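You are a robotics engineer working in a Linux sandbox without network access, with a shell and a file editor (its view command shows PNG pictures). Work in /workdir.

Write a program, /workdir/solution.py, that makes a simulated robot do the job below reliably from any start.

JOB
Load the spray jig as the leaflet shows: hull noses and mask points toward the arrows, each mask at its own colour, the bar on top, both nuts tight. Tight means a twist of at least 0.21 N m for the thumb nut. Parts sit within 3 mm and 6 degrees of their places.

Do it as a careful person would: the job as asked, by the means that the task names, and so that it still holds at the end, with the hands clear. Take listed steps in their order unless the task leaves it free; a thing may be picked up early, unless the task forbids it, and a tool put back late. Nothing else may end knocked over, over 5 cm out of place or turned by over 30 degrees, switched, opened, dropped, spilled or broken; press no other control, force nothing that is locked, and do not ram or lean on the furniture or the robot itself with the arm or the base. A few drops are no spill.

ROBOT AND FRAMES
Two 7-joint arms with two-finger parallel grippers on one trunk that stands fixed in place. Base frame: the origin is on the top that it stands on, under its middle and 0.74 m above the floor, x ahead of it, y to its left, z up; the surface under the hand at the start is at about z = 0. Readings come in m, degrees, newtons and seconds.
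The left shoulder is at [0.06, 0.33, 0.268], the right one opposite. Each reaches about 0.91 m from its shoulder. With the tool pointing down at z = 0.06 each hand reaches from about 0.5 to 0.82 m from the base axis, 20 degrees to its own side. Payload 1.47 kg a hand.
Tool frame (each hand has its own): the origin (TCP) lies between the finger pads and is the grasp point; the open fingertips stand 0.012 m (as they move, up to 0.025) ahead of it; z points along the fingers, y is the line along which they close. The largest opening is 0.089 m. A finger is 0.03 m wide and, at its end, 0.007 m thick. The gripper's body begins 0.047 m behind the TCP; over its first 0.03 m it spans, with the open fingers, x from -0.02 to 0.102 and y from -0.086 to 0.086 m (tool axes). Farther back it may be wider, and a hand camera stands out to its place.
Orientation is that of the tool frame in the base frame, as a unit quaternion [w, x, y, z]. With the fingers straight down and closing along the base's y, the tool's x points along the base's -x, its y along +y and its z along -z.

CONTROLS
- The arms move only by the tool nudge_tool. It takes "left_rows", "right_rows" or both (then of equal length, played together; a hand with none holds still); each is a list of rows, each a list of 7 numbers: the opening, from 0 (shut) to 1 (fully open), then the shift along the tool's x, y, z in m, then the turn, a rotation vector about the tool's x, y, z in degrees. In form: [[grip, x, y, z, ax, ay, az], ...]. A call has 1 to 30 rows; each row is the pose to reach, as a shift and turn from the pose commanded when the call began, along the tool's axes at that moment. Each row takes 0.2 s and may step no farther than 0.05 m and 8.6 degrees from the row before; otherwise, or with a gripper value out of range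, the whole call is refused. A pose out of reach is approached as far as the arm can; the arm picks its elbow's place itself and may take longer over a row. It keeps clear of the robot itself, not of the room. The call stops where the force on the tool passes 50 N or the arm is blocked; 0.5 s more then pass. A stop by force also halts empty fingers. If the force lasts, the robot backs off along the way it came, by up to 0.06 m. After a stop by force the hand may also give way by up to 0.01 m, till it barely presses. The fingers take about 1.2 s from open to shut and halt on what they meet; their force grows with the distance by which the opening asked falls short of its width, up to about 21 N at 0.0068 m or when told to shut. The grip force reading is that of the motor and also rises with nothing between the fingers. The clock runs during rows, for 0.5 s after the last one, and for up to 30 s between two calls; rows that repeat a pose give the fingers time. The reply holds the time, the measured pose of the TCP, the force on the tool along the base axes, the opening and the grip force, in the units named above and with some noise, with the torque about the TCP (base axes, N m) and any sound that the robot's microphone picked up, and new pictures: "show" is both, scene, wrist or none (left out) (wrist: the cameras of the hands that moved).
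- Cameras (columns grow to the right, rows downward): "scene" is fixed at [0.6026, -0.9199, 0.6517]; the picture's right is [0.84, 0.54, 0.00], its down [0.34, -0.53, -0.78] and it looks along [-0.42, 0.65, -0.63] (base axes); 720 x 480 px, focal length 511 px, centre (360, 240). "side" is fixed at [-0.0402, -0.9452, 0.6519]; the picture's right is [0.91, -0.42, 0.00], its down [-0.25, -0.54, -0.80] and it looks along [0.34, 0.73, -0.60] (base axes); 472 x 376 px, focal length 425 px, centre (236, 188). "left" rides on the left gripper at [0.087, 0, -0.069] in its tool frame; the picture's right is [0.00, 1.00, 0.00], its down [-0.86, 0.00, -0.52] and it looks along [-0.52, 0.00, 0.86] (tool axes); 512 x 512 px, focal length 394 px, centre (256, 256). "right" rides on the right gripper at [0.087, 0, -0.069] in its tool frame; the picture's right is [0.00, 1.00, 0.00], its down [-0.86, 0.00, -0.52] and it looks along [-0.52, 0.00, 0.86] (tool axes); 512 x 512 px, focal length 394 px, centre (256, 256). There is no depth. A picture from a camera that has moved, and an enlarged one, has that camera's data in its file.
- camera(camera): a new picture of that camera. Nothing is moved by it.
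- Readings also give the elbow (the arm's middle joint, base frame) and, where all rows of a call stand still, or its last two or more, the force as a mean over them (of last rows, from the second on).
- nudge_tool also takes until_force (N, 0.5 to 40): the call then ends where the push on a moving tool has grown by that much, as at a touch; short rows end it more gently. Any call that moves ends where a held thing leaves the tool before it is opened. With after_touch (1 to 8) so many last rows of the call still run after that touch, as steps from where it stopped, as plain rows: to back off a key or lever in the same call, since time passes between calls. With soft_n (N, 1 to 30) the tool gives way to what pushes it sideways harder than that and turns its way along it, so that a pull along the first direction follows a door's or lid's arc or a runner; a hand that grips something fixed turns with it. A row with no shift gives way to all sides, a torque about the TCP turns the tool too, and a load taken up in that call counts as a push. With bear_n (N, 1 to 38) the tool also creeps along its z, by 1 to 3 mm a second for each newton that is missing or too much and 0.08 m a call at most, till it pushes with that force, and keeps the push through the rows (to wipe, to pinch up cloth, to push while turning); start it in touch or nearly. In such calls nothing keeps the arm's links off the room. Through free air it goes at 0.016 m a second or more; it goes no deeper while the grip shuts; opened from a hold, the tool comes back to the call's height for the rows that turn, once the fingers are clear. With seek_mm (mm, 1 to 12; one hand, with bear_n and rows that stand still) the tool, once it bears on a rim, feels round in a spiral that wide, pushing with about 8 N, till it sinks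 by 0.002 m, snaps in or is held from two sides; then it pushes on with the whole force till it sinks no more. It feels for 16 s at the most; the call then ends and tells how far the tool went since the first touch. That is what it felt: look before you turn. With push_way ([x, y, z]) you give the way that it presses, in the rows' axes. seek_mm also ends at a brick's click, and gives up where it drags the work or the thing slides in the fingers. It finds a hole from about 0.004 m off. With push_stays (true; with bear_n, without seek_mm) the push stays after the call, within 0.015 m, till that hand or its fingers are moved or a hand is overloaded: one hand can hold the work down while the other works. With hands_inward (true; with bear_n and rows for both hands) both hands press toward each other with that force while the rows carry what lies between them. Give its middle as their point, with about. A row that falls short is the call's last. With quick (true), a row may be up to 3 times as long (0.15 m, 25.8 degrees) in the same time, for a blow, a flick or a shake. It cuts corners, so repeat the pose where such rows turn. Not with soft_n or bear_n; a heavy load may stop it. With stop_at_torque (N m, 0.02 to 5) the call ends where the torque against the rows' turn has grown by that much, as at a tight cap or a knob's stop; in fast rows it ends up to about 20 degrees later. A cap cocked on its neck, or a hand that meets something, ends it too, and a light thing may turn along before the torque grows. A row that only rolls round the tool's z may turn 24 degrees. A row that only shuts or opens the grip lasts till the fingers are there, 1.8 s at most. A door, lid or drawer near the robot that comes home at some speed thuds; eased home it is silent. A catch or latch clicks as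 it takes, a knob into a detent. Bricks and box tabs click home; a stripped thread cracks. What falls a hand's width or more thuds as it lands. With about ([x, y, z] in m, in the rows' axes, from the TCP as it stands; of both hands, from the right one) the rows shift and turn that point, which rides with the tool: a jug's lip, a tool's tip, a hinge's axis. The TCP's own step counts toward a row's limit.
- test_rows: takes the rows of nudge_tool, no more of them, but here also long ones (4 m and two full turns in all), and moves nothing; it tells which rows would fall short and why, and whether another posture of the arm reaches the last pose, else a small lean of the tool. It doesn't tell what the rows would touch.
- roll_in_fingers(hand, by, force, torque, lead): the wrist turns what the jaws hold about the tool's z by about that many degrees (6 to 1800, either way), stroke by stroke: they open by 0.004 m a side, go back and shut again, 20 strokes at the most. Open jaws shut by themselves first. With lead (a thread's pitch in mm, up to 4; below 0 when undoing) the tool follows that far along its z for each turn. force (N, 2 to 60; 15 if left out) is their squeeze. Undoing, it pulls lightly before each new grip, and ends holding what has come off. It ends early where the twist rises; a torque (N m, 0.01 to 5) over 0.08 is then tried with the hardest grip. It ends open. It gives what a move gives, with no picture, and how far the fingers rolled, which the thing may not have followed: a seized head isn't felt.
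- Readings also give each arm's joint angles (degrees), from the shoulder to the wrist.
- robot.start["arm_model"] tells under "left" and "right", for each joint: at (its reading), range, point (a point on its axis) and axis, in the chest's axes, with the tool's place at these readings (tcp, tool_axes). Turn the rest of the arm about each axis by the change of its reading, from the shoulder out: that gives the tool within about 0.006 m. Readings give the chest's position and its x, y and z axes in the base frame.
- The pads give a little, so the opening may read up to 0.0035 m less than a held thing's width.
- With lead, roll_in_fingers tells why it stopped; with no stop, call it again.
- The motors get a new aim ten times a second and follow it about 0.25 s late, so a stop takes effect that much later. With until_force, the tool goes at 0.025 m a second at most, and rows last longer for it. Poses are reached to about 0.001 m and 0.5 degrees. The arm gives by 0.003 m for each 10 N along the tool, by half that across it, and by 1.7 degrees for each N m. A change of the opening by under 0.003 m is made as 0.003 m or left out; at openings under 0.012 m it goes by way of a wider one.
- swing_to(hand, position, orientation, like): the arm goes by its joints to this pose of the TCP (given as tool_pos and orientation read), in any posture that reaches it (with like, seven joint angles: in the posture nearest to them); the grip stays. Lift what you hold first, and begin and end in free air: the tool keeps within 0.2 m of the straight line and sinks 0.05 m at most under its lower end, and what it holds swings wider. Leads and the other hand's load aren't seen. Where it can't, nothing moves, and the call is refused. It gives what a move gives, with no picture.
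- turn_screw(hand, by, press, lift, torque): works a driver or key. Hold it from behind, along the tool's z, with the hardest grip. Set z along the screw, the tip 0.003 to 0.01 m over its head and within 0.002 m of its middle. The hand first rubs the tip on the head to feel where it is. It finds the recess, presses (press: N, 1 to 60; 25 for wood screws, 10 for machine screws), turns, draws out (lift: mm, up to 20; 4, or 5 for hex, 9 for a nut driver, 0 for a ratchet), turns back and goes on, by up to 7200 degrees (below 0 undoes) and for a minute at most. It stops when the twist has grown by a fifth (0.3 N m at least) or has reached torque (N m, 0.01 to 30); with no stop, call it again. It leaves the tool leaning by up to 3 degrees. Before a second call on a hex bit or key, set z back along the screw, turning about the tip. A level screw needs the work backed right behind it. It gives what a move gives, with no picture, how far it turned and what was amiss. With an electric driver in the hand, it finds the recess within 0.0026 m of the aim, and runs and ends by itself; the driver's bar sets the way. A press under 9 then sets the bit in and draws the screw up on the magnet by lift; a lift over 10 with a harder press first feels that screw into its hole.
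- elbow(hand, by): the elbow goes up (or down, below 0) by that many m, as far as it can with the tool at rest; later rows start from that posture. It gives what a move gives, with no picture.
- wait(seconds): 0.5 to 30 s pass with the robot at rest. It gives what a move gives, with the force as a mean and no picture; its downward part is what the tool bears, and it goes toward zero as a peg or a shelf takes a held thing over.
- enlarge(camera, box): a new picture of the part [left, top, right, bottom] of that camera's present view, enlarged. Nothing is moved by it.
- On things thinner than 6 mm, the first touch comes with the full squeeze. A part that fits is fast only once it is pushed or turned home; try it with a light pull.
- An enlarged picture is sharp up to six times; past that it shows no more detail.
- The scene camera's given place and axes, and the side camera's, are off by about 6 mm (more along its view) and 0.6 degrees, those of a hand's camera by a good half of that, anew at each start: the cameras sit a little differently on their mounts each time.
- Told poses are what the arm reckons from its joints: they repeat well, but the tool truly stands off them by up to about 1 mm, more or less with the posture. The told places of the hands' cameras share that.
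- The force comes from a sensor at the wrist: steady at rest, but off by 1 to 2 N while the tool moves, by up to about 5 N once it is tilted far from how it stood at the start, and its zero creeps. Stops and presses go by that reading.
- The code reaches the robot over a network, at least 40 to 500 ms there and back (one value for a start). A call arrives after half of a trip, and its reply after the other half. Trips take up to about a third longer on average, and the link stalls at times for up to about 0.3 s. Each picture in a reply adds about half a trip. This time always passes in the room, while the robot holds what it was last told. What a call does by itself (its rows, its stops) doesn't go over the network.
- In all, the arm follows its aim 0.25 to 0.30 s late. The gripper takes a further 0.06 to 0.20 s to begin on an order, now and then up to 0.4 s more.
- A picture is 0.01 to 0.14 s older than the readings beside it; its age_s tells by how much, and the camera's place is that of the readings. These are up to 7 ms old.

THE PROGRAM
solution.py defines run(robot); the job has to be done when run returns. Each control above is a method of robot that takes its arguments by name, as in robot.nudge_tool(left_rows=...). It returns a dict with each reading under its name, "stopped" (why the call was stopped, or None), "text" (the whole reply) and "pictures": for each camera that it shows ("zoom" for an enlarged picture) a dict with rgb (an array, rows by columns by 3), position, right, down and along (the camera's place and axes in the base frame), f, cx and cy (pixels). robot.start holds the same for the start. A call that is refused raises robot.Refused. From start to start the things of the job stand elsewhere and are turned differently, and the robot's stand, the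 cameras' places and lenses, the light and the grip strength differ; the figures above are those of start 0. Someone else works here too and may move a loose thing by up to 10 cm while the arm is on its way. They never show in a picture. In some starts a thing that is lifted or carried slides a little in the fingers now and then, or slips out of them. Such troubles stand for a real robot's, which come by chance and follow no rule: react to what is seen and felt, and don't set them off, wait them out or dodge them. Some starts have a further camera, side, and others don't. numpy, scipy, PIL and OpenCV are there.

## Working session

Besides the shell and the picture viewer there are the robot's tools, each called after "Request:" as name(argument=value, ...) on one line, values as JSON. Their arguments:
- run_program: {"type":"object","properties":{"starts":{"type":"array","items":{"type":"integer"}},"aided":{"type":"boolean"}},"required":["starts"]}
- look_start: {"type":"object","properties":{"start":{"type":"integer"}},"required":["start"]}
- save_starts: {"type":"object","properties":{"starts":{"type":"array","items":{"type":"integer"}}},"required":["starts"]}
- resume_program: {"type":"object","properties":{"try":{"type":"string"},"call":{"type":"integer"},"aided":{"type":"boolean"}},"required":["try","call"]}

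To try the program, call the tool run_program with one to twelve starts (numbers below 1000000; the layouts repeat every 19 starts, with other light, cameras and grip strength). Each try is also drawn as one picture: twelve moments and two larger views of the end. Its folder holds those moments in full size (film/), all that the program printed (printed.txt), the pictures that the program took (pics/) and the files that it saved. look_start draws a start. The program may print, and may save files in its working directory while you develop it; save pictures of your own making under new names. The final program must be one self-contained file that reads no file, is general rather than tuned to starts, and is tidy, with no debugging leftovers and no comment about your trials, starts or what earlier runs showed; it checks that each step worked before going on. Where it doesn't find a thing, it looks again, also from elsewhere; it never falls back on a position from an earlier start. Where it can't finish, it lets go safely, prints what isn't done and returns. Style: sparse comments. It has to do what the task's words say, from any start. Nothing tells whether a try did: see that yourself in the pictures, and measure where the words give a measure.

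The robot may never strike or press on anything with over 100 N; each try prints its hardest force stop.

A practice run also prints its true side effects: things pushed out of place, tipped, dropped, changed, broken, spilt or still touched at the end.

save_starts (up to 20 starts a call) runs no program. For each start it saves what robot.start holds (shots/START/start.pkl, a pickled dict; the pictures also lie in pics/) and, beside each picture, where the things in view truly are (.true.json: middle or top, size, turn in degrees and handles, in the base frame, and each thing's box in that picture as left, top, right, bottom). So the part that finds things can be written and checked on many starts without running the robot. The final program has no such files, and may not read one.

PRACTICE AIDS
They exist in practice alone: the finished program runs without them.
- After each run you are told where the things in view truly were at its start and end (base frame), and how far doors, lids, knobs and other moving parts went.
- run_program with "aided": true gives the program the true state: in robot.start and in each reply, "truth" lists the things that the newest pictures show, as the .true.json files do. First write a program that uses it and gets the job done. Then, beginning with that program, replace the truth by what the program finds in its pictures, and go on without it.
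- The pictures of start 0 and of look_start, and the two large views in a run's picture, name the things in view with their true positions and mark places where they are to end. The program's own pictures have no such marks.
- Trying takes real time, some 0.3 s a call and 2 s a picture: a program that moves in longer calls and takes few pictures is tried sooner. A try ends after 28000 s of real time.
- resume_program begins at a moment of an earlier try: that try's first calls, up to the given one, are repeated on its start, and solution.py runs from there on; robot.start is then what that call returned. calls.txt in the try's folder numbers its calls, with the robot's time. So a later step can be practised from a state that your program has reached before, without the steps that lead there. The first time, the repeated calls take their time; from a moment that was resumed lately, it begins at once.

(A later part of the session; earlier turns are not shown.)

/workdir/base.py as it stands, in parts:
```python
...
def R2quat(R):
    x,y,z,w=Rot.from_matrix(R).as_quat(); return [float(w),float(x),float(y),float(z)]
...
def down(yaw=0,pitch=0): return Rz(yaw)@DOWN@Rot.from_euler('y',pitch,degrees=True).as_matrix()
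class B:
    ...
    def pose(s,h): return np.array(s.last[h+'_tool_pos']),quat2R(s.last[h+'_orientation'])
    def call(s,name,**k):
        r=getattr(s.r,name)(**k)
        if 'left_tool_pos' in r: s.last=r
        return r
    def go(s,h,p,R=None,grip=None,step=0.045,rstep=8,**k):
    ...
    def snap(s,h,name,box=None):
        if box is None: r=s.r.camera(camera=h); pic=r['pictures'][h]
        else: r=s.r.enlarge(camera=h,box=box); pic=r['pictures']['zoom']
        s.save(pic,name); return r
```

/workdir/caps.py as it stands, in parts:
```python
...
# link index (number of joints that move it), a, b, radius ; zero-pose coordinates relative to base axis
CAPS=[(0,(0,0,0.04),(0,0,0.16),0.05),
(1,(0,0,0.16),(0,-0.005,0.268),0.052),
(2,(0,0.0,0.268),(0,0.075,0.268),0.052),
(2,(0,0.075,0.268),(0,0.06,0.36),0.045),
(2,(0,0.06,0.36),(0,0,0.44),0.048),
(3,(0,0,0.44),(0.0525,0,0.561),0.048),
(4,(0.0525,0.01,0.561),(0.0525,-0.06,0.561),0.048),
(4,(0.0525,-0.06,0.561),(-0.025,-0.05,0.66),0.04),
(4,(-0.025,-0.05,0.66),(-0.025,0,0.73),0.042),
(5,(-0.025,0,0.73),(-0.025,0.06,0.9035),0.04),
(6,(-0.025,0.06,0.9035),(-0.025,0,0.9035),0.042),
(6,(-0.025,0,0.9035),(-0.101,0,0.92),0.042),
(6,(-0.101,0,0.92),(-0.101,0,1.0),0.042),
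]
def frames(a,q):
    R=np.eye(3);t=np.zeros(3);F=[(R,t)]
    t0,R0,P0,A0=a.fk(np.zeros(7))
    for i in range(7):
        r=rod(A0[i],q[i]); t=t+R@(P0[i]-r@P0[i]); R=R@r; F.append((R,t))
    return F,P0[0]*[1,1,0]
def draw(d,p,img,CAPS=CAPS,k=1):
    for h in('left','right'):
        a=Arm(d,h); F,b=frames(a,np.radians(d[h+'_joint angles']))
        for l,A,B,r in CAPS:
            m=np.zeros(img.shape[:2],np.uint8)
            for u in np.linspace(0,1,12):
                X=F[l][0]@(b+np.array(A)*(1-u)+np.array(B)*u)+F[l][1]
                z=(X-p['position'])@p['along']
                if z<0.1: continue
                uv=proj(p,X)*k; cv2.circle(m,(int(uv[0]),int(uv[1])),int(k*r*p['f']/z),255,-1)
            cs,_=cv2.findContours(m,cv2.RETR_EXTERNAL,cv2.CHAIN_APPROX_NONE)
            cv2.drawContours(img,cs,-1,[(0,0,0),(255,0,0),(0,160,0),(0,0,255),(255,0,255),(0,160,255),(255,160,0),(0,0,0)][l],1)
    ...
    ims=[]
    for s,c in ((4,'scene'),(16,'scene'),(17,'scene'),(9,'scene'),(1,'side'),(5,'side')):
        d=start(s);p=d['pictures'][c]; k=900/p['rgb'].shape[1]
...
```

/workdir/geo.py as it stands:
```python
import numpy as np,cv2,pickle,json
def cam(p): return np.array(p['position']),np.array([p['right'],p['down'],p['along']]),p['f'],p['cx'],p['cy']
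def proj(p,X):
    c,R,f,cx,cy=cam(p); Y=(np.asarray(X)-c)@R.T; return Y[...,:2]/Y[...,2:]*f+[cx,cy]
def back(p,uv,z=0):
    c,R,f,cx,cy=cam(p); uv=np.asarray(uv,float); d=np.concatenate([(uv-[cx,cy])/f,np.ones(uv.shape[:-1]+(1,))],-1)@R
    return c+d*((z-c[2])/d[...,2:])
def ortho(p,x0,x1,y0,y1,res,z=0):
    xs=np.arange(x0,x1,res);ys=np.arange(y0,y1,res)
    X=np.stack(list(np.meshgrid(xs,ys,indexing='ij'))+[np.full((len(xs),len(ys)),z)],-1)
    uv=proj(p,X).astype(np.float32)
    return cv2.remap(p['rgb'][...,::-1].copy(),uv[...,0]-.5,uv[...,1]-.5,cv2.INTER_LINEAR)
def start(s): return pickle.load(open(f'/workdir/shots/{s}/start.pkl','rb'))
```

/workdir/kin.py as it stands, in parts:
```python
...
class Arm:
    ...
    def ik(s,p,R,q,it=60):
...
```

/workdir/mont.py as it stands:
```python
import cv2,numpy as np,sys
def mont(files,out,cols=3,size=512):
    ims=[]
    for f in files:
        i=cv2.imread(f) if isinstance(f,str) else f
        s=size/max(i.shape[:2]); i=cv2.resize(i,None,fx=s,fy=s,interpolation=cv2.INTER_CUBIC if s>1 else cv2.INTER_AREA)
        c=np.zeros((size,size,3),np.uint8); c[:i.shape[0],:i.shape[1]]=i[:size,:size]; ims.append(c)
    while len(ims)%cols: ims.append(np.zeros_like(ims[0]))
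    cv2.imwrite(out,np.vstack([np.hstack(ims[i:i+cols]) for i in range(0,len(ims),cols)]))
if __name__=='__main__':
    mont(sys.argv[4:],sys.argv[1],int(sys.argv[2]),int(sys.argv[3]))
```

View /workdir/v/a.png

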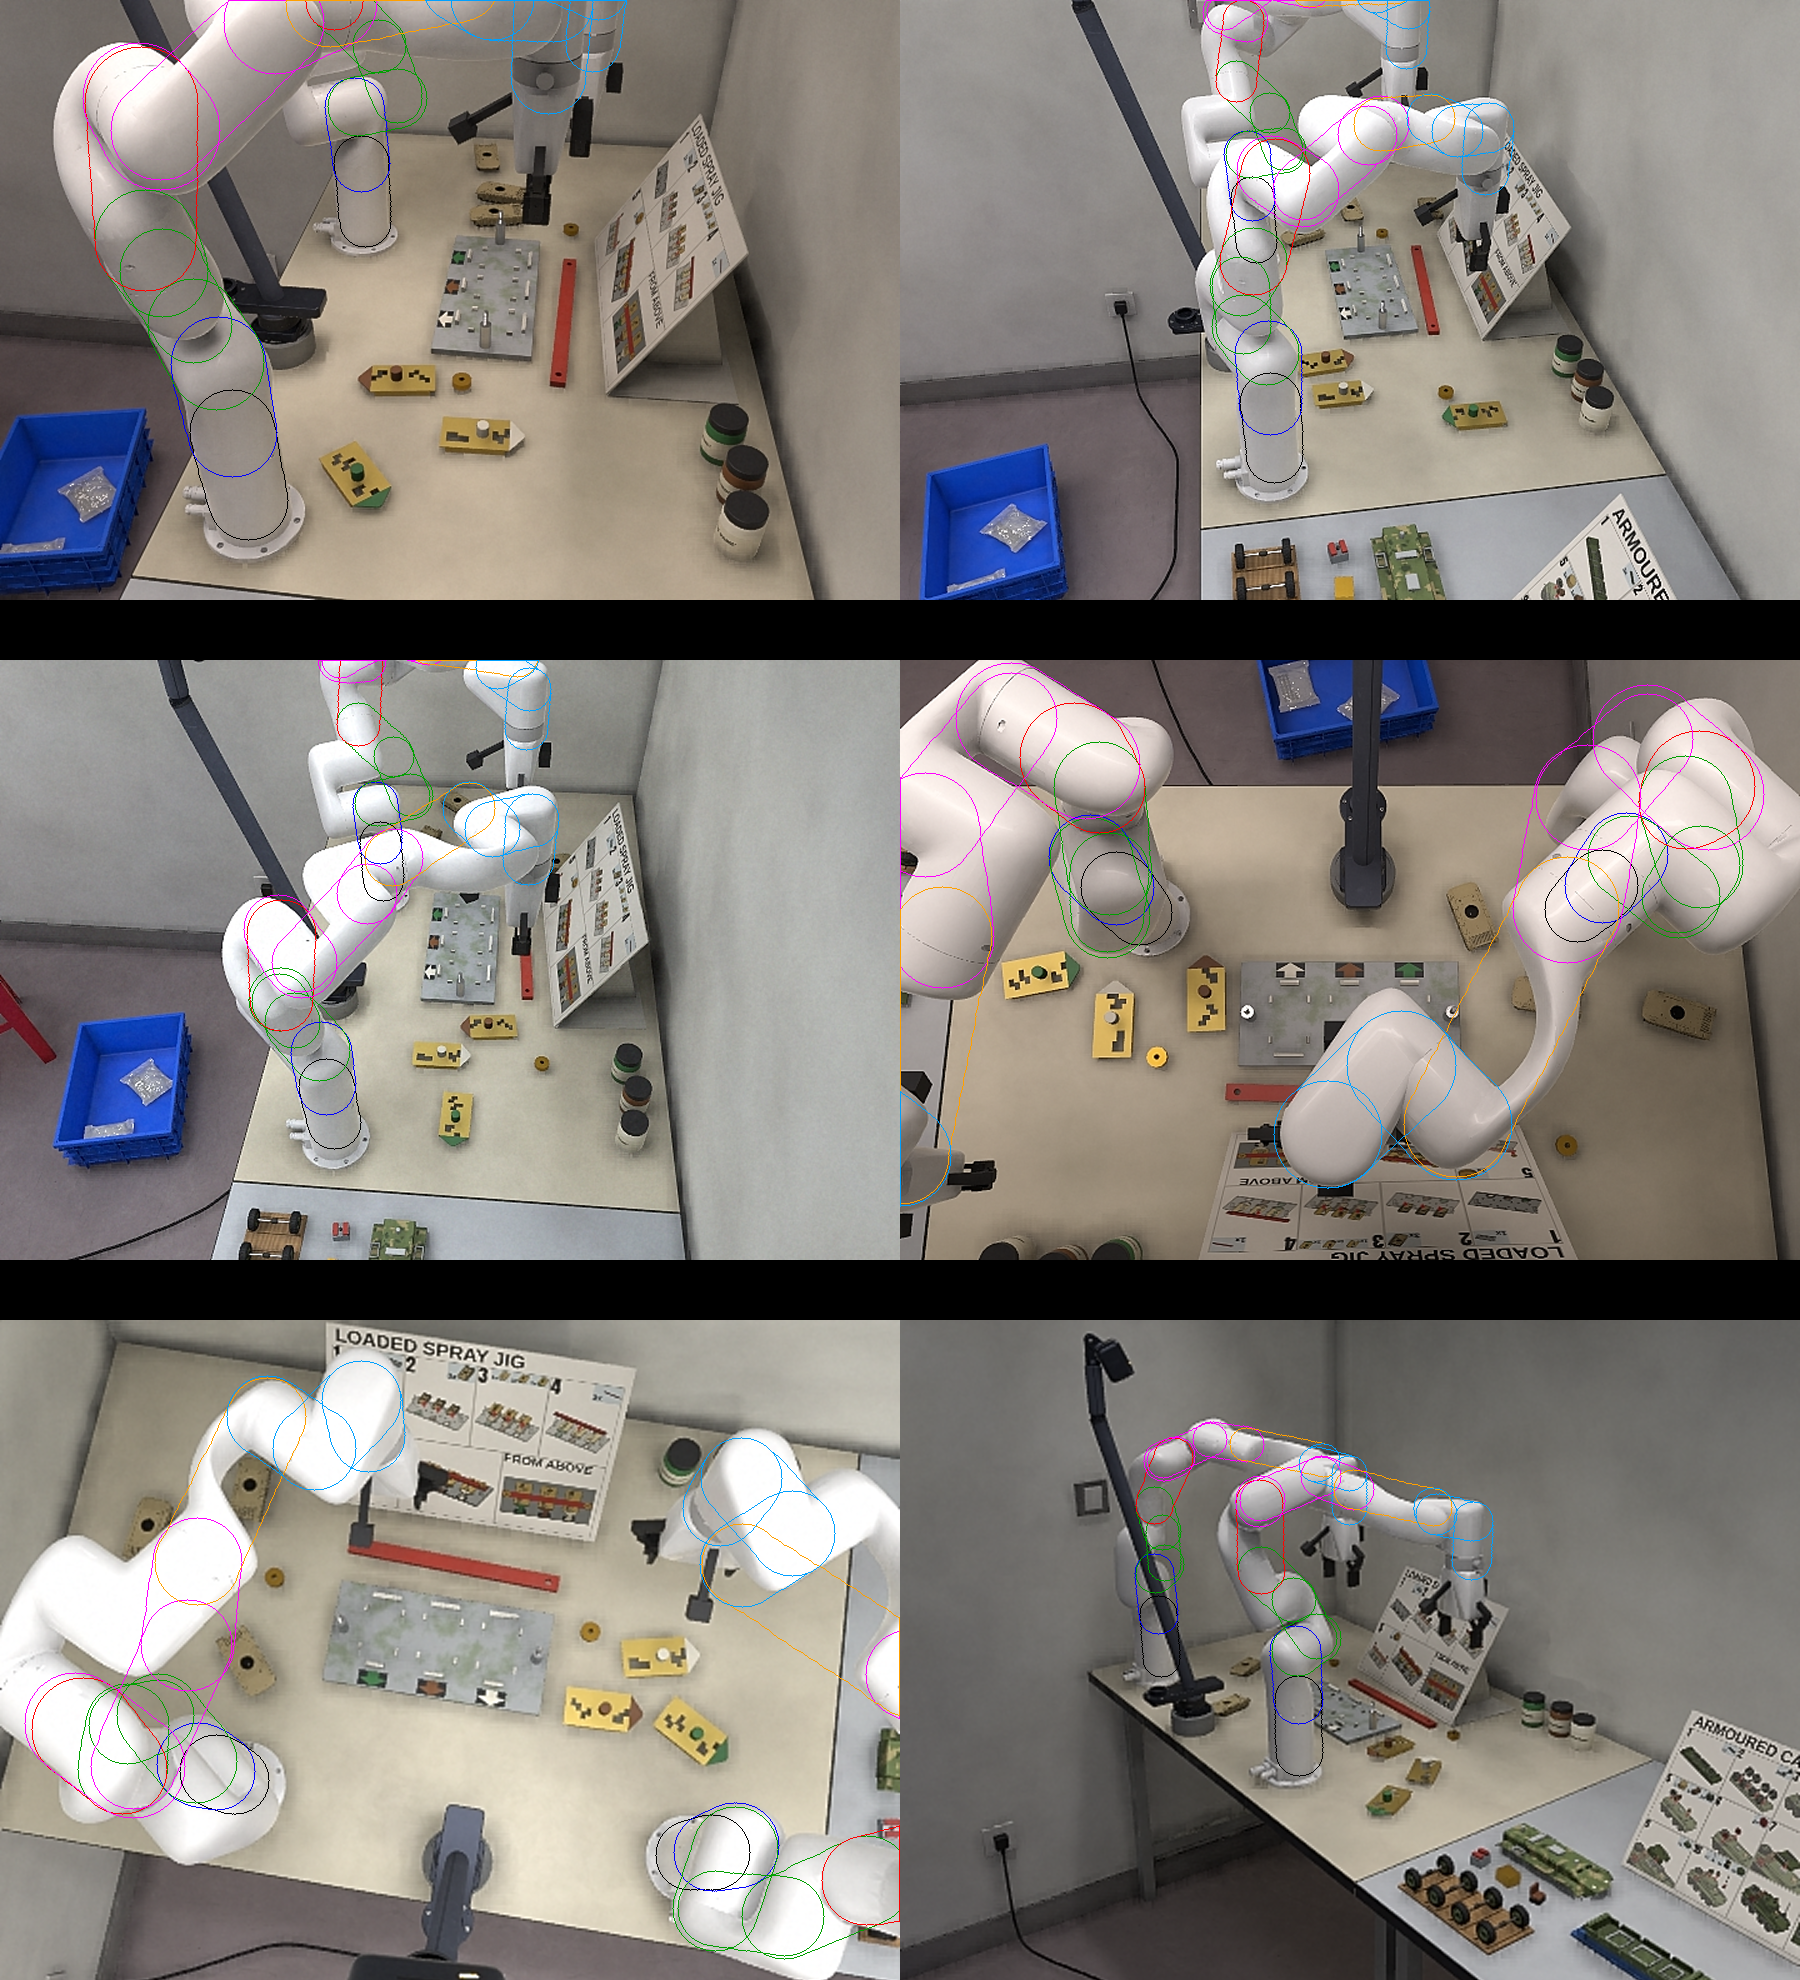

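```bash
cd /workdir; python3 - <<'E'
import re
s=open('caps.py').read()
a=s.index('CAPS=[');b=s.index('def frames')
s=s[:a]+'''CAPS=[(0,(0,0,0.04),(0,0,0.16),0.05),
(1,(0,0,0.16),(0,-0.005,0.268),0.052),
(2,(0,0.0,0.268),(0,0.095,0.268),0.052),
(2,(0,0.095,0.268),(0,0.085,0.37),0.045),
(2,(0,0.085,0.37),(0,0,0.44),0.05),
(3,(0,0,0.44),(0,0.03,0.50),0.05),
(3,(0,0.03,0.50),(0.0525,0.03,0.561),0.05),
(4,(0.0525,0.03,0.561),(0.0525,-0.075,0.561),0.05),
(4,(0.0525,-0.075,0.561),(-0.025,-0.075,0.65),0.045),
(4,(-0.025,-0.075,0.65),(-0.025,0,0.69),0.045),
(4,(-0.025,0,0.69),(-0.025,0,0.73),0.045),
(5,(-0.025,0,0.73),(-0.025,0.07,0.85),0.04),
(5,(-0.025,0.07,0.85),(-0.025,0.07,0.9035),0.04),
(6,(-0.025,0.07,0.9035),(-0.025,-0.02,0.9035),0.042),
(6,(-0.025,-0.02,0.9035),(-0.101,0,0.90),0.042),
(6,(-0.101,0,0.90),(-0.101,0,1.0),0.042),
]
'''+s[b:]
s=s.replace("            m=np.zeros","            if h=='left' and l<5: A=np.array(A)*[1,-1,1];B=np.array(B)*[1,-1,1]\n            m=np.zeros")
s=s.replace("((4,'scene'),(16,'scene'),(17,'scene'),(9,'scene'),(1,'side'),(5,'side'))","((4,'scene'),(3,'side'),(17,'scene'),(9,'scene'),(1,'side'),(11,'side'))")
open('caps.py','w').write(s)
E
python3 caps.py
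```

```text
(no output)
```

View /workdir/v/a.png

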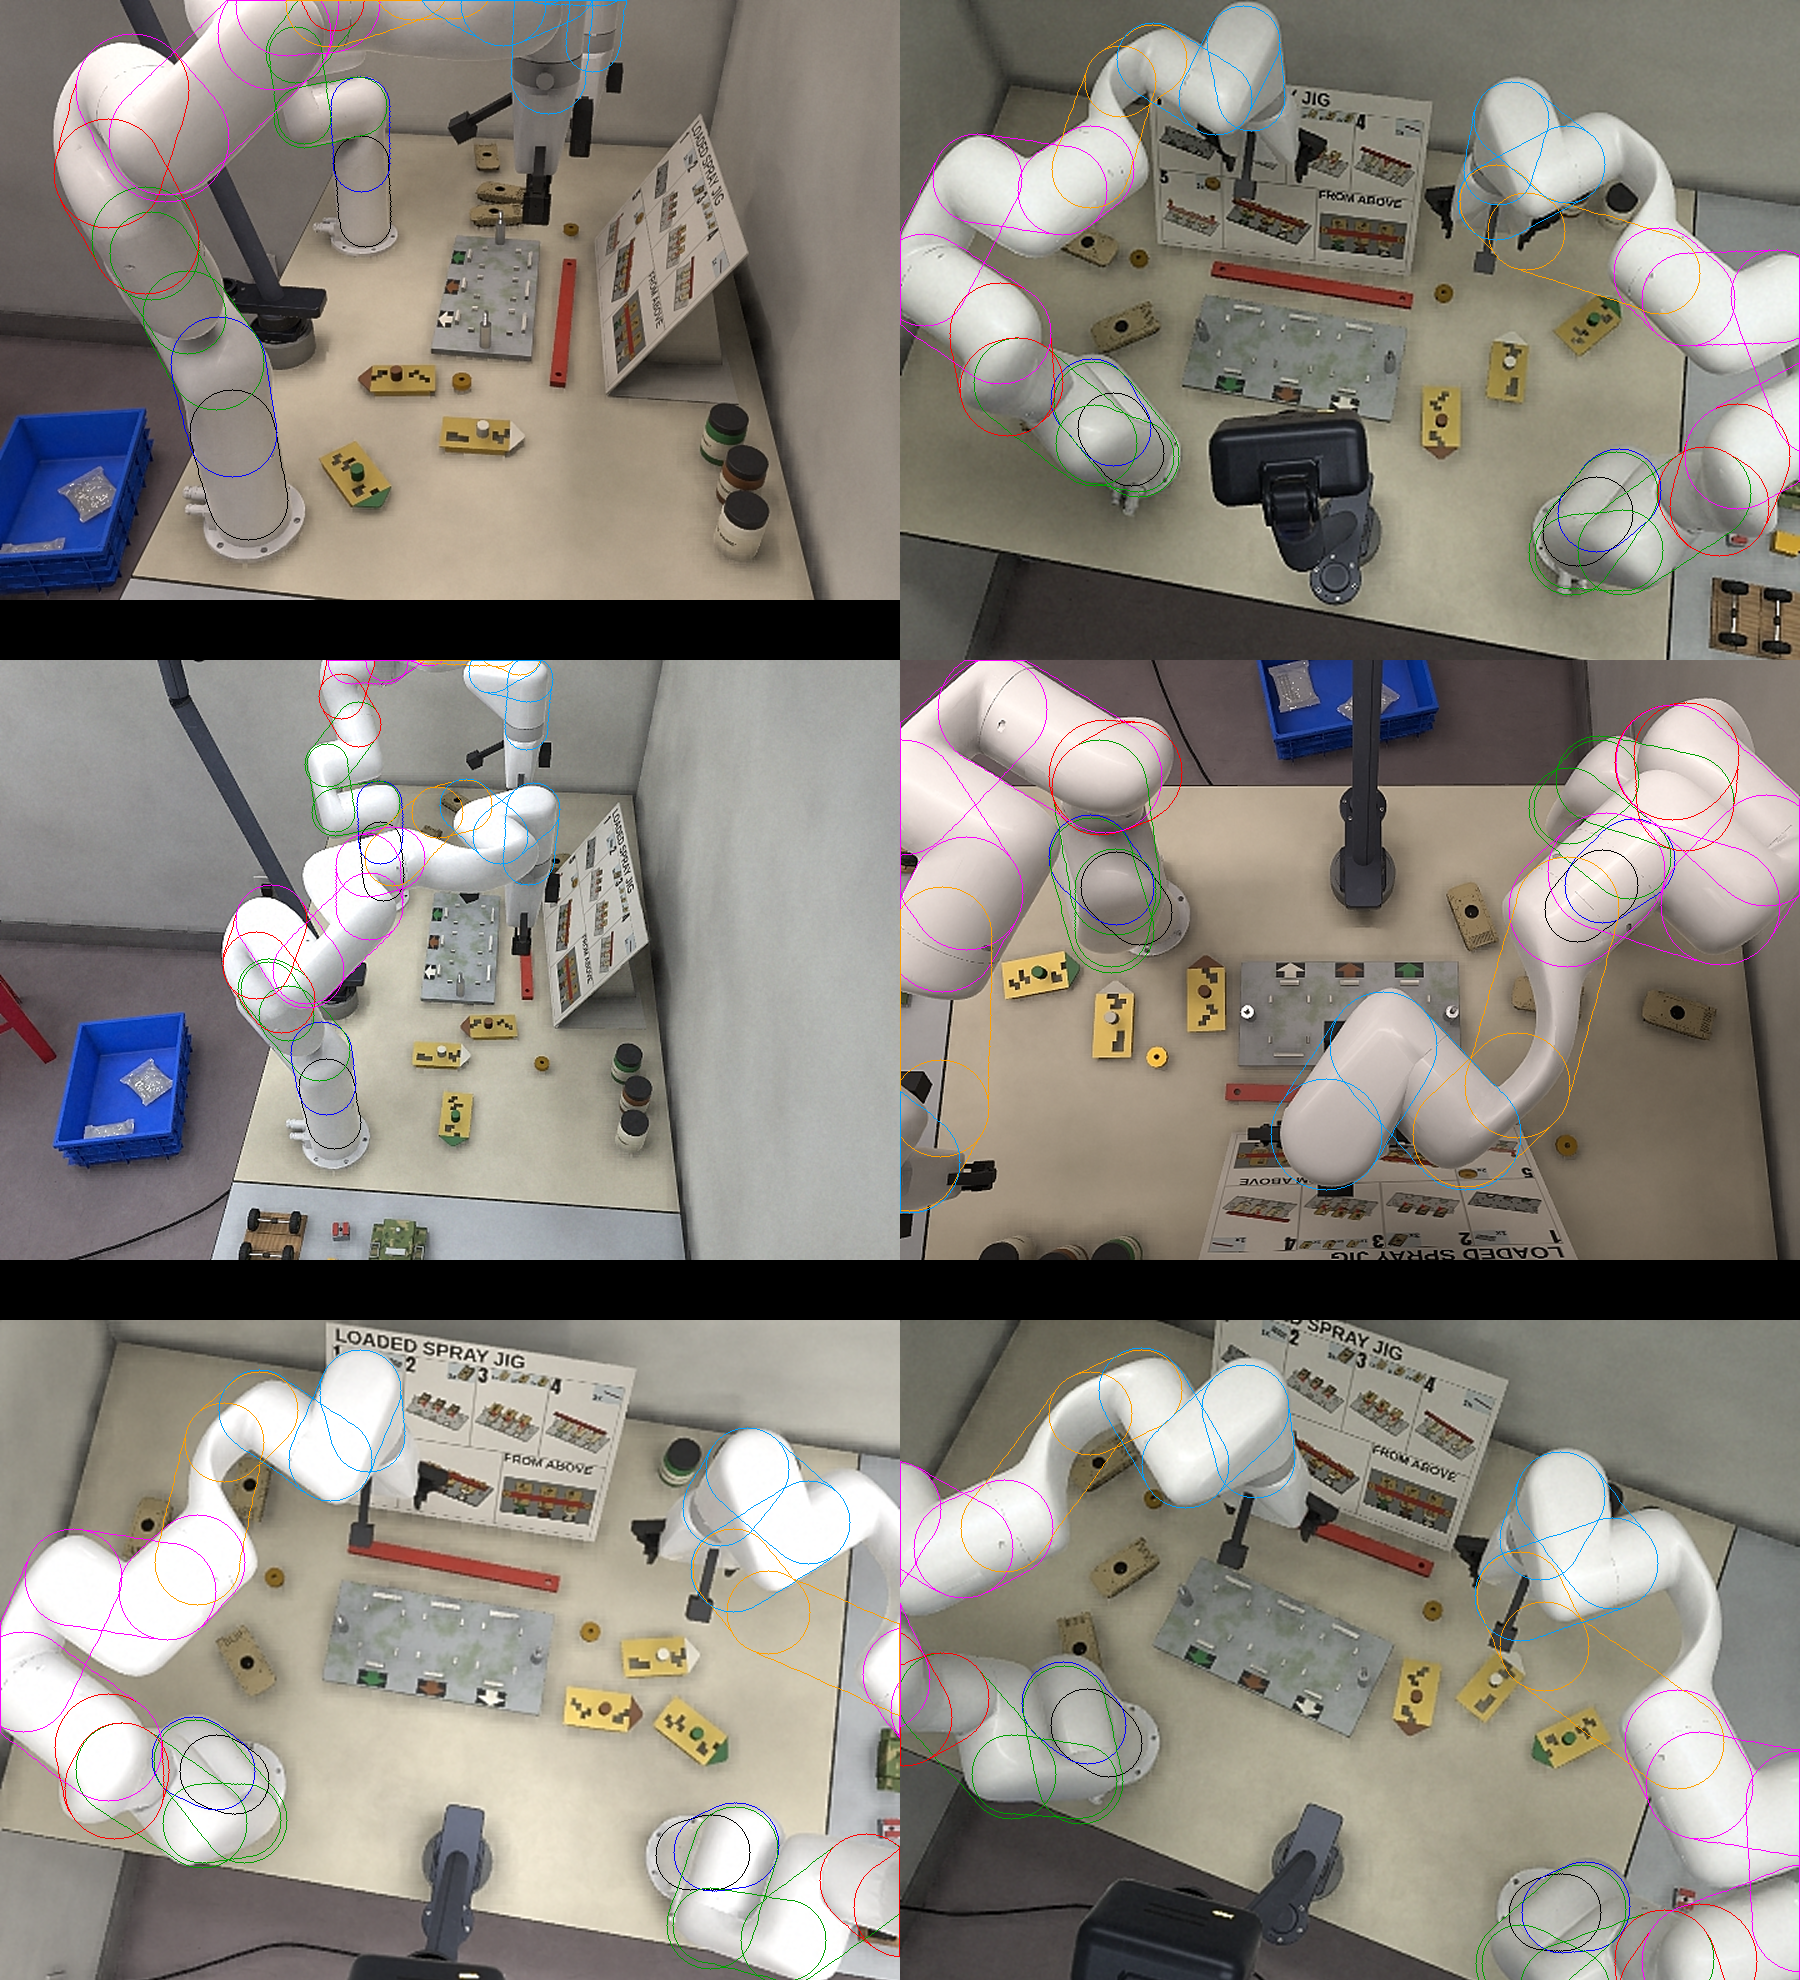

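```bash
cd /workdir; sed -n '/^def rod/,/^if __name__/p' kin.py | head -n -1 >> base.py; cat >> base.py <<'E'
CAM_R=np.array([[0,1,0],[-0.8566,0,-0.516],[-0.516,0,0.8566]]); CAM_P=np.array([0.087,0,-0.069])
def campose(c,at,dn):
    a=np.array(at,float)-c; a/=np.linalg.norm(a); d=np.array(dn,float); d-=a*(a@d); d/=np.linalg.norm(d)
    R=np.array([np.cross(d,a),d,a]).T@CAM_R
    R=Rot.from_matrix(R).as_matrix()
    return np.array(c)-R@CAM_P,R
def swing(b,h,p,R,like=None):
    k={} if like is None else dict(like=[float(v) for v in like])
    t0=b.last['t']
    try: r=b.call('swing_to',hand=h,position=[float(v) for v in p],orientation=R2quat(R),**k)
    except b.r.Refused as e: print('refused',e); return
    p1,R1=b.pose(h)
    print('swing',h,np.round(p,4),'err',np.round((p1-p)*1000,1),round(np.degrees(Rot.from_matrix(R1.T@R).magnitude()),2),r['stopped'],r[h+'_joint angles'],'like',like,'dt',round(r['t']-t0,1), r['text'].split('\nt:')[0] if not r['text'].startswith('t:') else '')
    return r
def grip(b,h,g):
    b.grip[h]=g; r=b.call('nudge_tool',**{h+'_rows':[[g,0,0,0,0,0,0]]}); print('grip',h,g,r[h+'_width'],r[h+'_grasp_force'],r[h+'_contact_force'],r['stopped']); return r
E
cat > main.py <<'E'
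def run(robot):
    b=B(robot)
    # gripper profile
    swing(b,'right',[0.33,-0.08,0.16],down(90))
    p,R=campose([0.33,0.22,0.2],[0.33,-0.08,0.2],[0,0,1]); swing(b,'left',p,R)
    for g in (1,0.7,0.56,0.34,0.18,0):
        grip(b,'right',g); b.snap('left',f'g{int(g*100)}',[56,56,456,456]); b.snap('right',f'own{int(g*100)}')
    grip(b,'right',0.5)
    b.go('right',[0.33,-0.08,0.16],down(0)); b.snap('left','gside')
    # mask
    c=np.array([0.381,-0.165]); a=np.radians(62); nose=np.array([np.sin(a),-np.cos(a)])
    k=c+nose*0.008
    b.go('right',[*k,0.08],down(-28)); b.snap('right','mask_a'); b.snap('right','mask_az',[106,100,406,400])
    b.go('right',[*k,0.042],down(-28),step=0.02); b.snap('right','mask_b')
    grip(b,'right',0); b.snap('right','mask_c')
    b.go('right',[*k,0.1],step=0.02);b.snap('right','mask_d')
    b.go('right',[0.33,-0.08,0.22],down(0)); b.snap('left','m_side',[156,156,356,356])
    b.go('right',[0.33,-0.08,0.22],down(90)); b.snap('left','m_front',[156,156,356,356])
    b.go('right',[0.33,-0.08,0.22],down(90,-50)); b.snap('left','m_t1',[156,156,356,356])
    b.go('right',[0.33,-0.08,0.22],down(90,50)); b.snap('left','m_t2',[156,156,356,356])
    b.go('right',[0.33,-0.08,0.22],down(0,0)); b.snap('right','mask_e')
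    b.go('right',[*k,0.08],down(-28)); b.go('right',[*k,0.043],step=0.01); grip(b,'right',0.5); b.go('right',[*k,0.2])
    # jig from the side
    swing(b,'left',[0.38,0.45,0.3],down(0))
    p,R=campose([0.27,-0.13,0.07],[0.27,0.03,0.05],[0,0,1]); 
    swing(b,'right',p+[0,0,0.1],R); b.snap('right','js0'); b.go('right',p+[0,0,0.02],R); b.snap('right','js1'); b.snap('right','js1z',[156,156,356,356]);  b.snap('right','js1zz',[206,206,306,306])
    b.go('right',p+[0,0,0.15],R)
    swing(b,'right',[0.437,-0.071,0.15],down(0)); b.go('right',[0.437,-0.071,0.05]); b.snap('right','nut_a',[196,240,316,360])
    b.go('right',[0.437,-0.071,0.2])
    # near-base reach
    A=Arm(robot.start,'left')
    r=robot.test_rows(left_rows=[[1,0.3,0.02,0.0,0,0,0],[1,0.3,0.02,0.26,0,0,0]]); print(r)
    r=robot.test_rows(left_rows=[[1,0.1,0.0,0.0,0,0,0]]); print(r)
    P=np.array([0.077,0.473,0.12]); R=down(142)
    q=A.ik(P,R,np.radians([-60,-8,-15,165,165,-22,0])); print(q if q is None else np.degrees(q))
    swing(b,'left',P,R,np.degrees(q).round(1) if q is not None else None); b.snap('left','near'); b.snap('scene','near_s'); b.snap('side','near_s2')
    b.go('left',[0.077,0.473,0.04],step=0.02); b.snap('scene','near_s3')
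    b.go('left',[0.077,0.473,0.12],step=0.02)
    b.go('left',[0.25,0.4,0.14],step=0.02)
    b.go('left',[0.27,0.27,0.14],down(0),step=0.02); b.snap('scene','near_s4')
E
cat base.py main.py > solution.py
```

```text
(no output)
```

Request:
run_program(starts=[14], aided=true)

```text
start 14: the program ran to its end; ended at 113 s after 70 calls; force stops 0; side effects: none; picture: runs/004_start14/film.png
truly, at the start (base frame, m): spray jig middle [0.262, 0.18, 0.041], turned -90.0 degrees; plain sand casting middle [0.435, 0.578, 0.011], turned -156.0 degrees; green spray mask middle [0.416, -0.302, 0.015], turned -21.0 degrees; plain sand casting middle [0.077, 0.473, 0.011], turned 52.0 degrees; brown spray mask middle [0.162, -0.049, 0.015], turned -91.0 degrees; plain sand casting middle [0.276, 0.505, 0.011], turned 144.0 degrees; white spray mask middle [0.381, -0.165, 0.015], turned 62.0 degrees; clamp bar middle [0.372, 0.159, 0.006], turned -91.0 degrees; thumb nut middle [0.387, 0.42, 0.008], turned 145.0 degrees; thumb nut middle [0.437, -0.071, 0.008], turned 110.0 degrees; spray jig leaflet middle [0.545, 0.195, 0.133], turned -90.0 degrees; green paint jar middle [0.606, -0.14, 0.036], turned -102.0 degrees; brown paint jar middle [0.618, -0.215, 0.036], turned -88.0 degrees; white paint jar middle [0.606, -0.29, 0.036], turned -74.0 degrees
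truly, at the end (base frame, m): spray jig middle [0.262, 0.18, 0.041], turned -90.0 degrees; plain sand casting middle [0.435, 0.578, 0.011], turned -156.0 degrees; green spray mask middle [0.416, -0.302, 0.015], turned -21.0 degrees; plain sand casting middle [0.077, 0.473, 0.011], turned 52.0 degrees; brown spray mask middle [0.162, -0.049, 0.015], turned -91.0 degrees; plain sand casting middle [0.276, 0.505, 0.011], turned 144.0 degrees; white spray mask middle [0.386, -0.19, 0.015], turned 62.0 degrees; clamp bar middle [0.372, 0.159, 0.006], turned -91.0 degrees; thumb nut middle [0.387, 0.42, 0.008], turned 145.0 degrees; thumb nut middle [0.437, -0.071, 0.008], turned 110.0 degrees; green paint jar middle [0.606, -0.14, 0.036], turned -102.0 degrees; brown paint jar middle [0.618, -0.215, 0.036], turned -88.0 degrees; spray jig leaflet middle [0.545, 0.195, 0.133], turned -90.0 degrees; white paint jar middle [0.606, -0.29, 0.036], turned -74.0 degrees
: [0.0, 0.022]}, {'name': 'green spray mask', 'centre': [0.416, -0.302, 0.015], 'size': [0.057, 0.116, 0.029], 'yaw': -21.0, 'tilt': 0, 'foot_top_z': [0.0, 0.029]}, {'name': 'plain sand casting', 'centre': [0.077, 0.473, 0.011], 'size': [0.05, 0.104, 0.022], 'yaw': 52.0, 'tilt': 0, 'foot_top_z': [0.0, 0.022]}, {'name': 'brown spray mask', 'centre': [0.162, -0.049, 0.015], 'size': [0.057, 0.116, 0.029], 'yaw': -91.0, 'tilt': 0, 'foot_top_z': [0.0, 0.029]}, {'name': 'plain sand casting', 'centre': [0.276, 0.505, 0.011], 'size': [0.05, 0.104, 0.022], 'yaw': 144.0, 'tilt': 0, 'foot_top_z': [0.0, 0.022]}, {'name': 'white spray mask', 'centre': [0.386, -0.19, 0.015], 'size': [0.057, 0.116, 0.029], 'yaw': 62.0, 'tilt': 0, 'foot_top_z': [0.0, 0.029]}, {'name': 'clamp bar', 'centre': [0.372, 0.159, 0.006], 'size': [0.33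, 0.024, 0.012], 'yaw': -91.0, 'tilt': 0, 'foot_top_z': [0.0, 0.012]}, {'name': 'thumb nut', 'centre': [0.387, 0.42, 0.008], 'size': [0.03, 0.03, 0.015], 'yaw': 145.0, 'tilt': 0, 'foot_top_z': [0.0, 0.015]}, {'name': 'thumb nut', 'centre': [0.437, -0.071, 0.008], 'size': [0.03, 0.03, 0.015], 'yaw': 110.0, 'tilt': 0, 'foot_top_z': [0.0, 0.015]}, {'name': 'green paint jar', 'centre': [0.606, -0.14, 0.036], 'size': [0.052, 0.052, 0.072], 'yaw': -102.0, 'tilt': 0, 'foot_top_z': [0.0, 0.072]}, {'name': 'brown paint jar', 'centre': [0.618, -0.215, 0.036], 'size': [0.052, 0.052, 0.072], 'yaw': -88.0, 'tilt': 0, 'foot_top_z': [0.0, 0.072]}, {'name': 'spray jig leaflet', 'centre': [0.545, 0.195, 0.133], 'size': [0.42, 0.193, 0.265], 'yaw': -90.0, 'tilt': 0, 'foot_top_z': [0.0, 0.265]}, {'name': 'white paint jar', 'centre': [0.606, -0.29, 0.036], 'size': [0.052, 0.052, 0.072], 'yaw': -74.0, 'tilt': 0, 'foot_top_z': [0.0, 0.072]}], 'pictures': {}}
None
swing left [0.077 0.473 0.12 ] err [0.  0.5 0.5] 0.12 None [-2.3, -54.4, -49.1, 166.2, 136.9, -64.0, 128.1] like None dt 5.9 
go left [0.077 0.473 0.04 ] err [-0.6 -0.7 -0.5] 0.16 None F [0.4, 0.3, 0.0] w 0.0889 0.1 [4.6, -39.7, -64.9, 172.8, 122.4, -43.2, 136.9] t 106.2
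go left [0.077 0.473 0.12 ] err [0.6 0.  1. ] 0.23 None F [0.0, -0.1, -0.3] w 0.0889 0.1 [-2.3, -54.5, -48.7, 166.3, 137.1, -64.0, 128.3] t 109.0
go left [0.25 0.4  0.14] err [-145.5   61.6  -17.5] 0.17 None F [0.2, -0.1, -0.2] w 0.0889 0.1 [2.7, -49.4, -44.6, 165.8, 142.0, -60.2, 133.2] t 110.6
go left [0.27 0.27 0.14] err [-165.7  191.7  -17.5] 141.93 None F [0.2, -0.1, -0.1] w 0.0889 0.0 [2.6, -49.6, -44.7, 165.8, 141.9, -60.2, 133.1] t 111.9
```

```bash
cd /workdir; R=$(ls -d runs/*_start14 | tail -1); echo $R; cat $R/printed.txt | cut -c1-700; python3 mont.py v/a.png 3 600 $R/g{100,70,56,34,18}.png $R/gside.png;  python3 mont.py v/b.png 4 500 $R/m_{side,front,t1,t2}.png $R/mask_{az,d}.png $R/js1z.png $R/js1zz.png $R/nut_a.png $R/near.png $R/near_s3.png $R/near_s4.png
```

```text
runs/004_start14
swing right [ 0.33 -0.08  0.16] err [-0.1  0.2 -0.2] 0.16 None [-40.5, -58.8, 70.8, 139.0, 55.7, 78.1, 89.0] like None dt 5.7 
swing left [0.33   0.116  0.2389] err [ 0.2  0.1 -0.3] 0.2 None [-4.2, -33.3, 9.1, 159.4, 70.2, 72.2, 57.9] like None dt 5.1 
grip right 1 0.0889 0.1 [0.0, 0.2, -0.1] None
grip right 0.7 0.0619 0.0 [0.0, 0.1, -0.1] None
grip right 0.56 0.05 0.1 [0.1, 0.3, -0.1] None
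grip right 0.34 0.0299 0.1 [0.0, 0.1, 0.0] None
grip right 0.18 0.0158 0.0 [0.1, 0.2, -0.2] None
grip right 0 0.0 22.3 [0.1, 0.0, -0.1] None
grip right 0.5 0.0443 0.0 [0.0, 0.2, -0.1] None
go right [ 0.33 -0.08  0.16] err [ 0.4 -1.   0.6] 0.53 None F [0.0, 0.0, -0.1] w 0.0443 0.1 [-46.9, -74.3, 69.7, 137.4, 64.2, 91.3, 172.3] t 35.4
go right [ 0.3881 -0.1688  0.08  ] err [-43.4  66.2  59.6] 21.23 None F [-0.1, -0.1, 0.0] w 0.0443 0.0 [-50.2, -74.3, 72.5, 139.7, 66.7, 89.1, 174.7] t 37.6
go right [ 0.3881 -0.1688  0.042 ] err [-43.1  65.6  96.6] 20.66 None F [-0.1, 0.0, 0.1] w 0.0443 0.0 [-50.3, -74.4, 72.6, 139.8, 66.9, 89.0, 175.0] t 40.5
grip right 0 0.0 15.5 [0.0, -0.1, 0.0] None
go right [ 0.3881 -0.1688  0.1   ] err [-43.1  65.7  38.7] 0.0 None F [0.1, 0.0, 0.0] w 0.0 15.7 [-50.3, -74.4, 72.6, 139.8, 66.9, 89.0, 175.0] t 45.4
go right [ 0.33 -0.08  0.22] err [-0.9  0.5  1.1] 0.5 None F [-0.1, 0.1, -0.2] w 0.0 15.5 [-47.6, -71.5, 61.8, 132.0, 57.4, 96.6, 173.4] t 47.7
go right [ 0.33 -0.08  0.22] err [-0.1 -0.4 -0.8] 0.3 None F [-0.3, 0.2, -0.2] w 0.0 16.0 [-37.5, -54.0, 62.4, 133.8, 46.5, 82.3, 93.0] t 52.0
go right [ 0.33 -0.08  0.22] err [0.2 0.1 0.1] 0.27 None F [-1.4, 0.9, 1.3] w 0.0 15.7 [-27.9, -42.1, 40.9, 156.4, 79.8, 79.2, 61.5] t 55.3
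go right [ 0.33 -0.08  0.22] err [-0.1  0.  -0.4] 0.34 None F [1.3, 1.6, -0.8] w 0.0 15.7 [-55.3, -62.4, 89.5, 106.6, 16.0, 99.9, 108.5] t 59.9
go right [ 0.33 -0.08  0.22] err [0.1 0.4 0.4] 0.47 None F [-0.1, -0.1, -0.1] w 0.0 15.7 [-49.6, -73.1, 61.8, 131.2, 58.5, 99.1, 172.5] t 64.4
go right [ 0.3881 -0.1688  0.08  ] err [-47.   72.1 114. ] 22.96 None F [-0.3, -0.1, 0.0] w 0.0 15.9 [-50.6, -72.6, 65.0, 134.7, 60.2, 94.9, 174.8] t 66.5
go right [ 0.3881 -0.1688  0.043 ] err [ 4.4  0.2 10.2] 0.51 None F [-0.5, -0.1, 22.1] w 0.0 21.9 [-64.1, -62.1, 89.7, 143.2, 72.5, 68.2, 161.1] t 71.2
grip right 0.5 0.0446 0.0 [-0.3, 0.0, -0.2] None
go right [ 0.3881 -0.1688  0.2   ] err [-4.7 -0.3 -9.3] 0.32 None F [-0.3, 0.2, 0.0] w 0.0446 0.2 [-56.3, -60.6, 65.6, 137.1, 53.0, 83.6, 167.5] t 75.5
swing left [0.38 0.45 0.3 ] err [-0.4  0.2 -0.4] 0.11 None [-82.9, -43.2, 45.0, 129.0, 29.1, 85.2, 130.5] like None dt 2.8 
swing right [ 0.27   -0.022   0.1957] err [-0.7 -0.  -1.1] 0.21 None [43.2, -32.7, 0.2, 165.1, 81.1, 35.4, 68.0] like None dt 3.3 
go right [ 0.27   -0.022   0.1157] err [ 0.5 -0.4  0.7] 0.35 None F [-1.3, 1.0, 1.6] w 0.0446 0.1 [44.4, -15.4, -1.3, 163.5, 102.6, 35.5, 40.8] t 83.8
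go right [ 0.27   -0.022   0.2457] err [ 1.  -0.1  1.3] 0.25 None F [-1.5, 1.1, 1.7] w 0.0446 0.1 [39.8, -40.2, 1.2, 162.6, 68.0, 40.7, 82.9] t 88.0
swing right [ 0.437 -0.071  0.15 ] err [0.3 0.1 0. ] 0.28 None [1.1, 40.7, 53.9, 90.0, 145.0, -67.5, 62.2] like None dt 3.5 
go right [ 0.437 -0.071  0.05 ] err [-0.2  0.1 -0.6] 0.11 None F [-0.4, 0.1, -0.1] w 0.0446 0.0 [4.9, 47.5, 47.3, 95.5, 138.9, -56.0, 67.1] t 93.1
go right [ 0.437 -0.071  0.2  ] err [-0.2 -0.4  1. ] 0.16 None F [0.0, -0.1, -0.3] w 0.0446 0.1 [0.7, 38.1, 55.7, 85.0, 147.7, -73.9, 59.7] t 95.8
{'stopped': None, 'text': "left hand would fall short: row 2 (row 2: the arm would meet the robot's body; short by 0.2 m and 0.0 degrees; no clear posture reaches the last pose from here; it does with the tool turned by [-15.0, 0.0, 0.0] degrees about the base axes)", 'left hand would fall short': "row 2 (row 2: the arm would meet the robot's body; short by 0.2 m and 0.0 degrees; no clear posture reaches the last pose from here; it does with the tool turned by [-15.0, 0.0, 0.0] degrees about the base axes)", 'truth': [{'name': 'spray jig', 'centre': [0.262, 0.18, 0.041], 'size': [0.33, 0.158, 0.083], 'yaw': -90.0, 'tilt': 0, 'foot_top_z': [0.0, 0.083]}, {'name': 'plain sand casting', 'centre
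{'stopped': None, 'text': 'every row is in reach', 'every row is in reach': '', 'truth': [{'name': 'spray jig', 'centre': [0.262, 0.18, 0.041], 'size': [0.33, 0.158, 0.083], 'yaw': -90.0, 'tilt': 0, 'foot_top_z': [0.0, 0.083]}, {'name': 'plain sand casting', 'centre': [0.435, 0.578, 0.011], 'size': [0.05, 0.104, 0.022], 'yaw': -156.0, 'tilt': 0, 'foot_top_z': [0.0, 0.022]}, {'name': 'green spray mask', 'centre': [0.416, -0.302, 0.015], 'size': [0.057, 0.116, 0.029], 'yaw': -21.0, 'tilt': 0, 'foot_top_z': [0.0, 0.029]}, {'name': 'plain sand casting', 'centre': [0.077, 0.473, 0.011], 'size': [0.05, 0.104, 0.022], 'yaw': 52.0, 'tilt': 0, 'foot_top_z': [0.0, 0.022]}, {'name': 'brown spray mask',
None
swing left [0.077 0.473 0.12 ] err [0.  0.5 0.5] 0.12 None [-2.3, -54.4, -49.1, 166.2, 136.9, -64.0, 128.1] like None dt 5.9 
go left [0.077 0.473 0.04 ] err [-0.6 -0.7 -0.5] 0.16 None F [0.4, 0.3, 0.0] w 0.0889 0.1 [4.6, -39.7, -64.9, 172.8, 122.4, -43.2, 136.9] t 106.2
go left [0.077 0.473 0.12 ] err [0.6 0.  1. ] 0.23 None F [0.0, -0.1, -0.3] w 0.0889 0.1 [-2.3, -54.5, -48.7, 166.3, 137.1, -64.0, 128.3] t 109.0
go left [0.25 0.4  0.14] err [-145.5   61.6  -17.5] 0.17 None F [0.2, -0.1, -0.2] w 0.0889 0.1 [2.7, -49.4, -44.6, 165.8, 142.0, -60.2, 133.2] t 110.6
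go left [0.27 0.27 0.14] err [-165.7  191.7  -17.5] 141.93 None F [0.2, -0.1, -0.1] w 0.0889 0.0 [2.6, -49.6, -44.7, 165.8, 141.9, -60.2, 133.1] t 111.9
```

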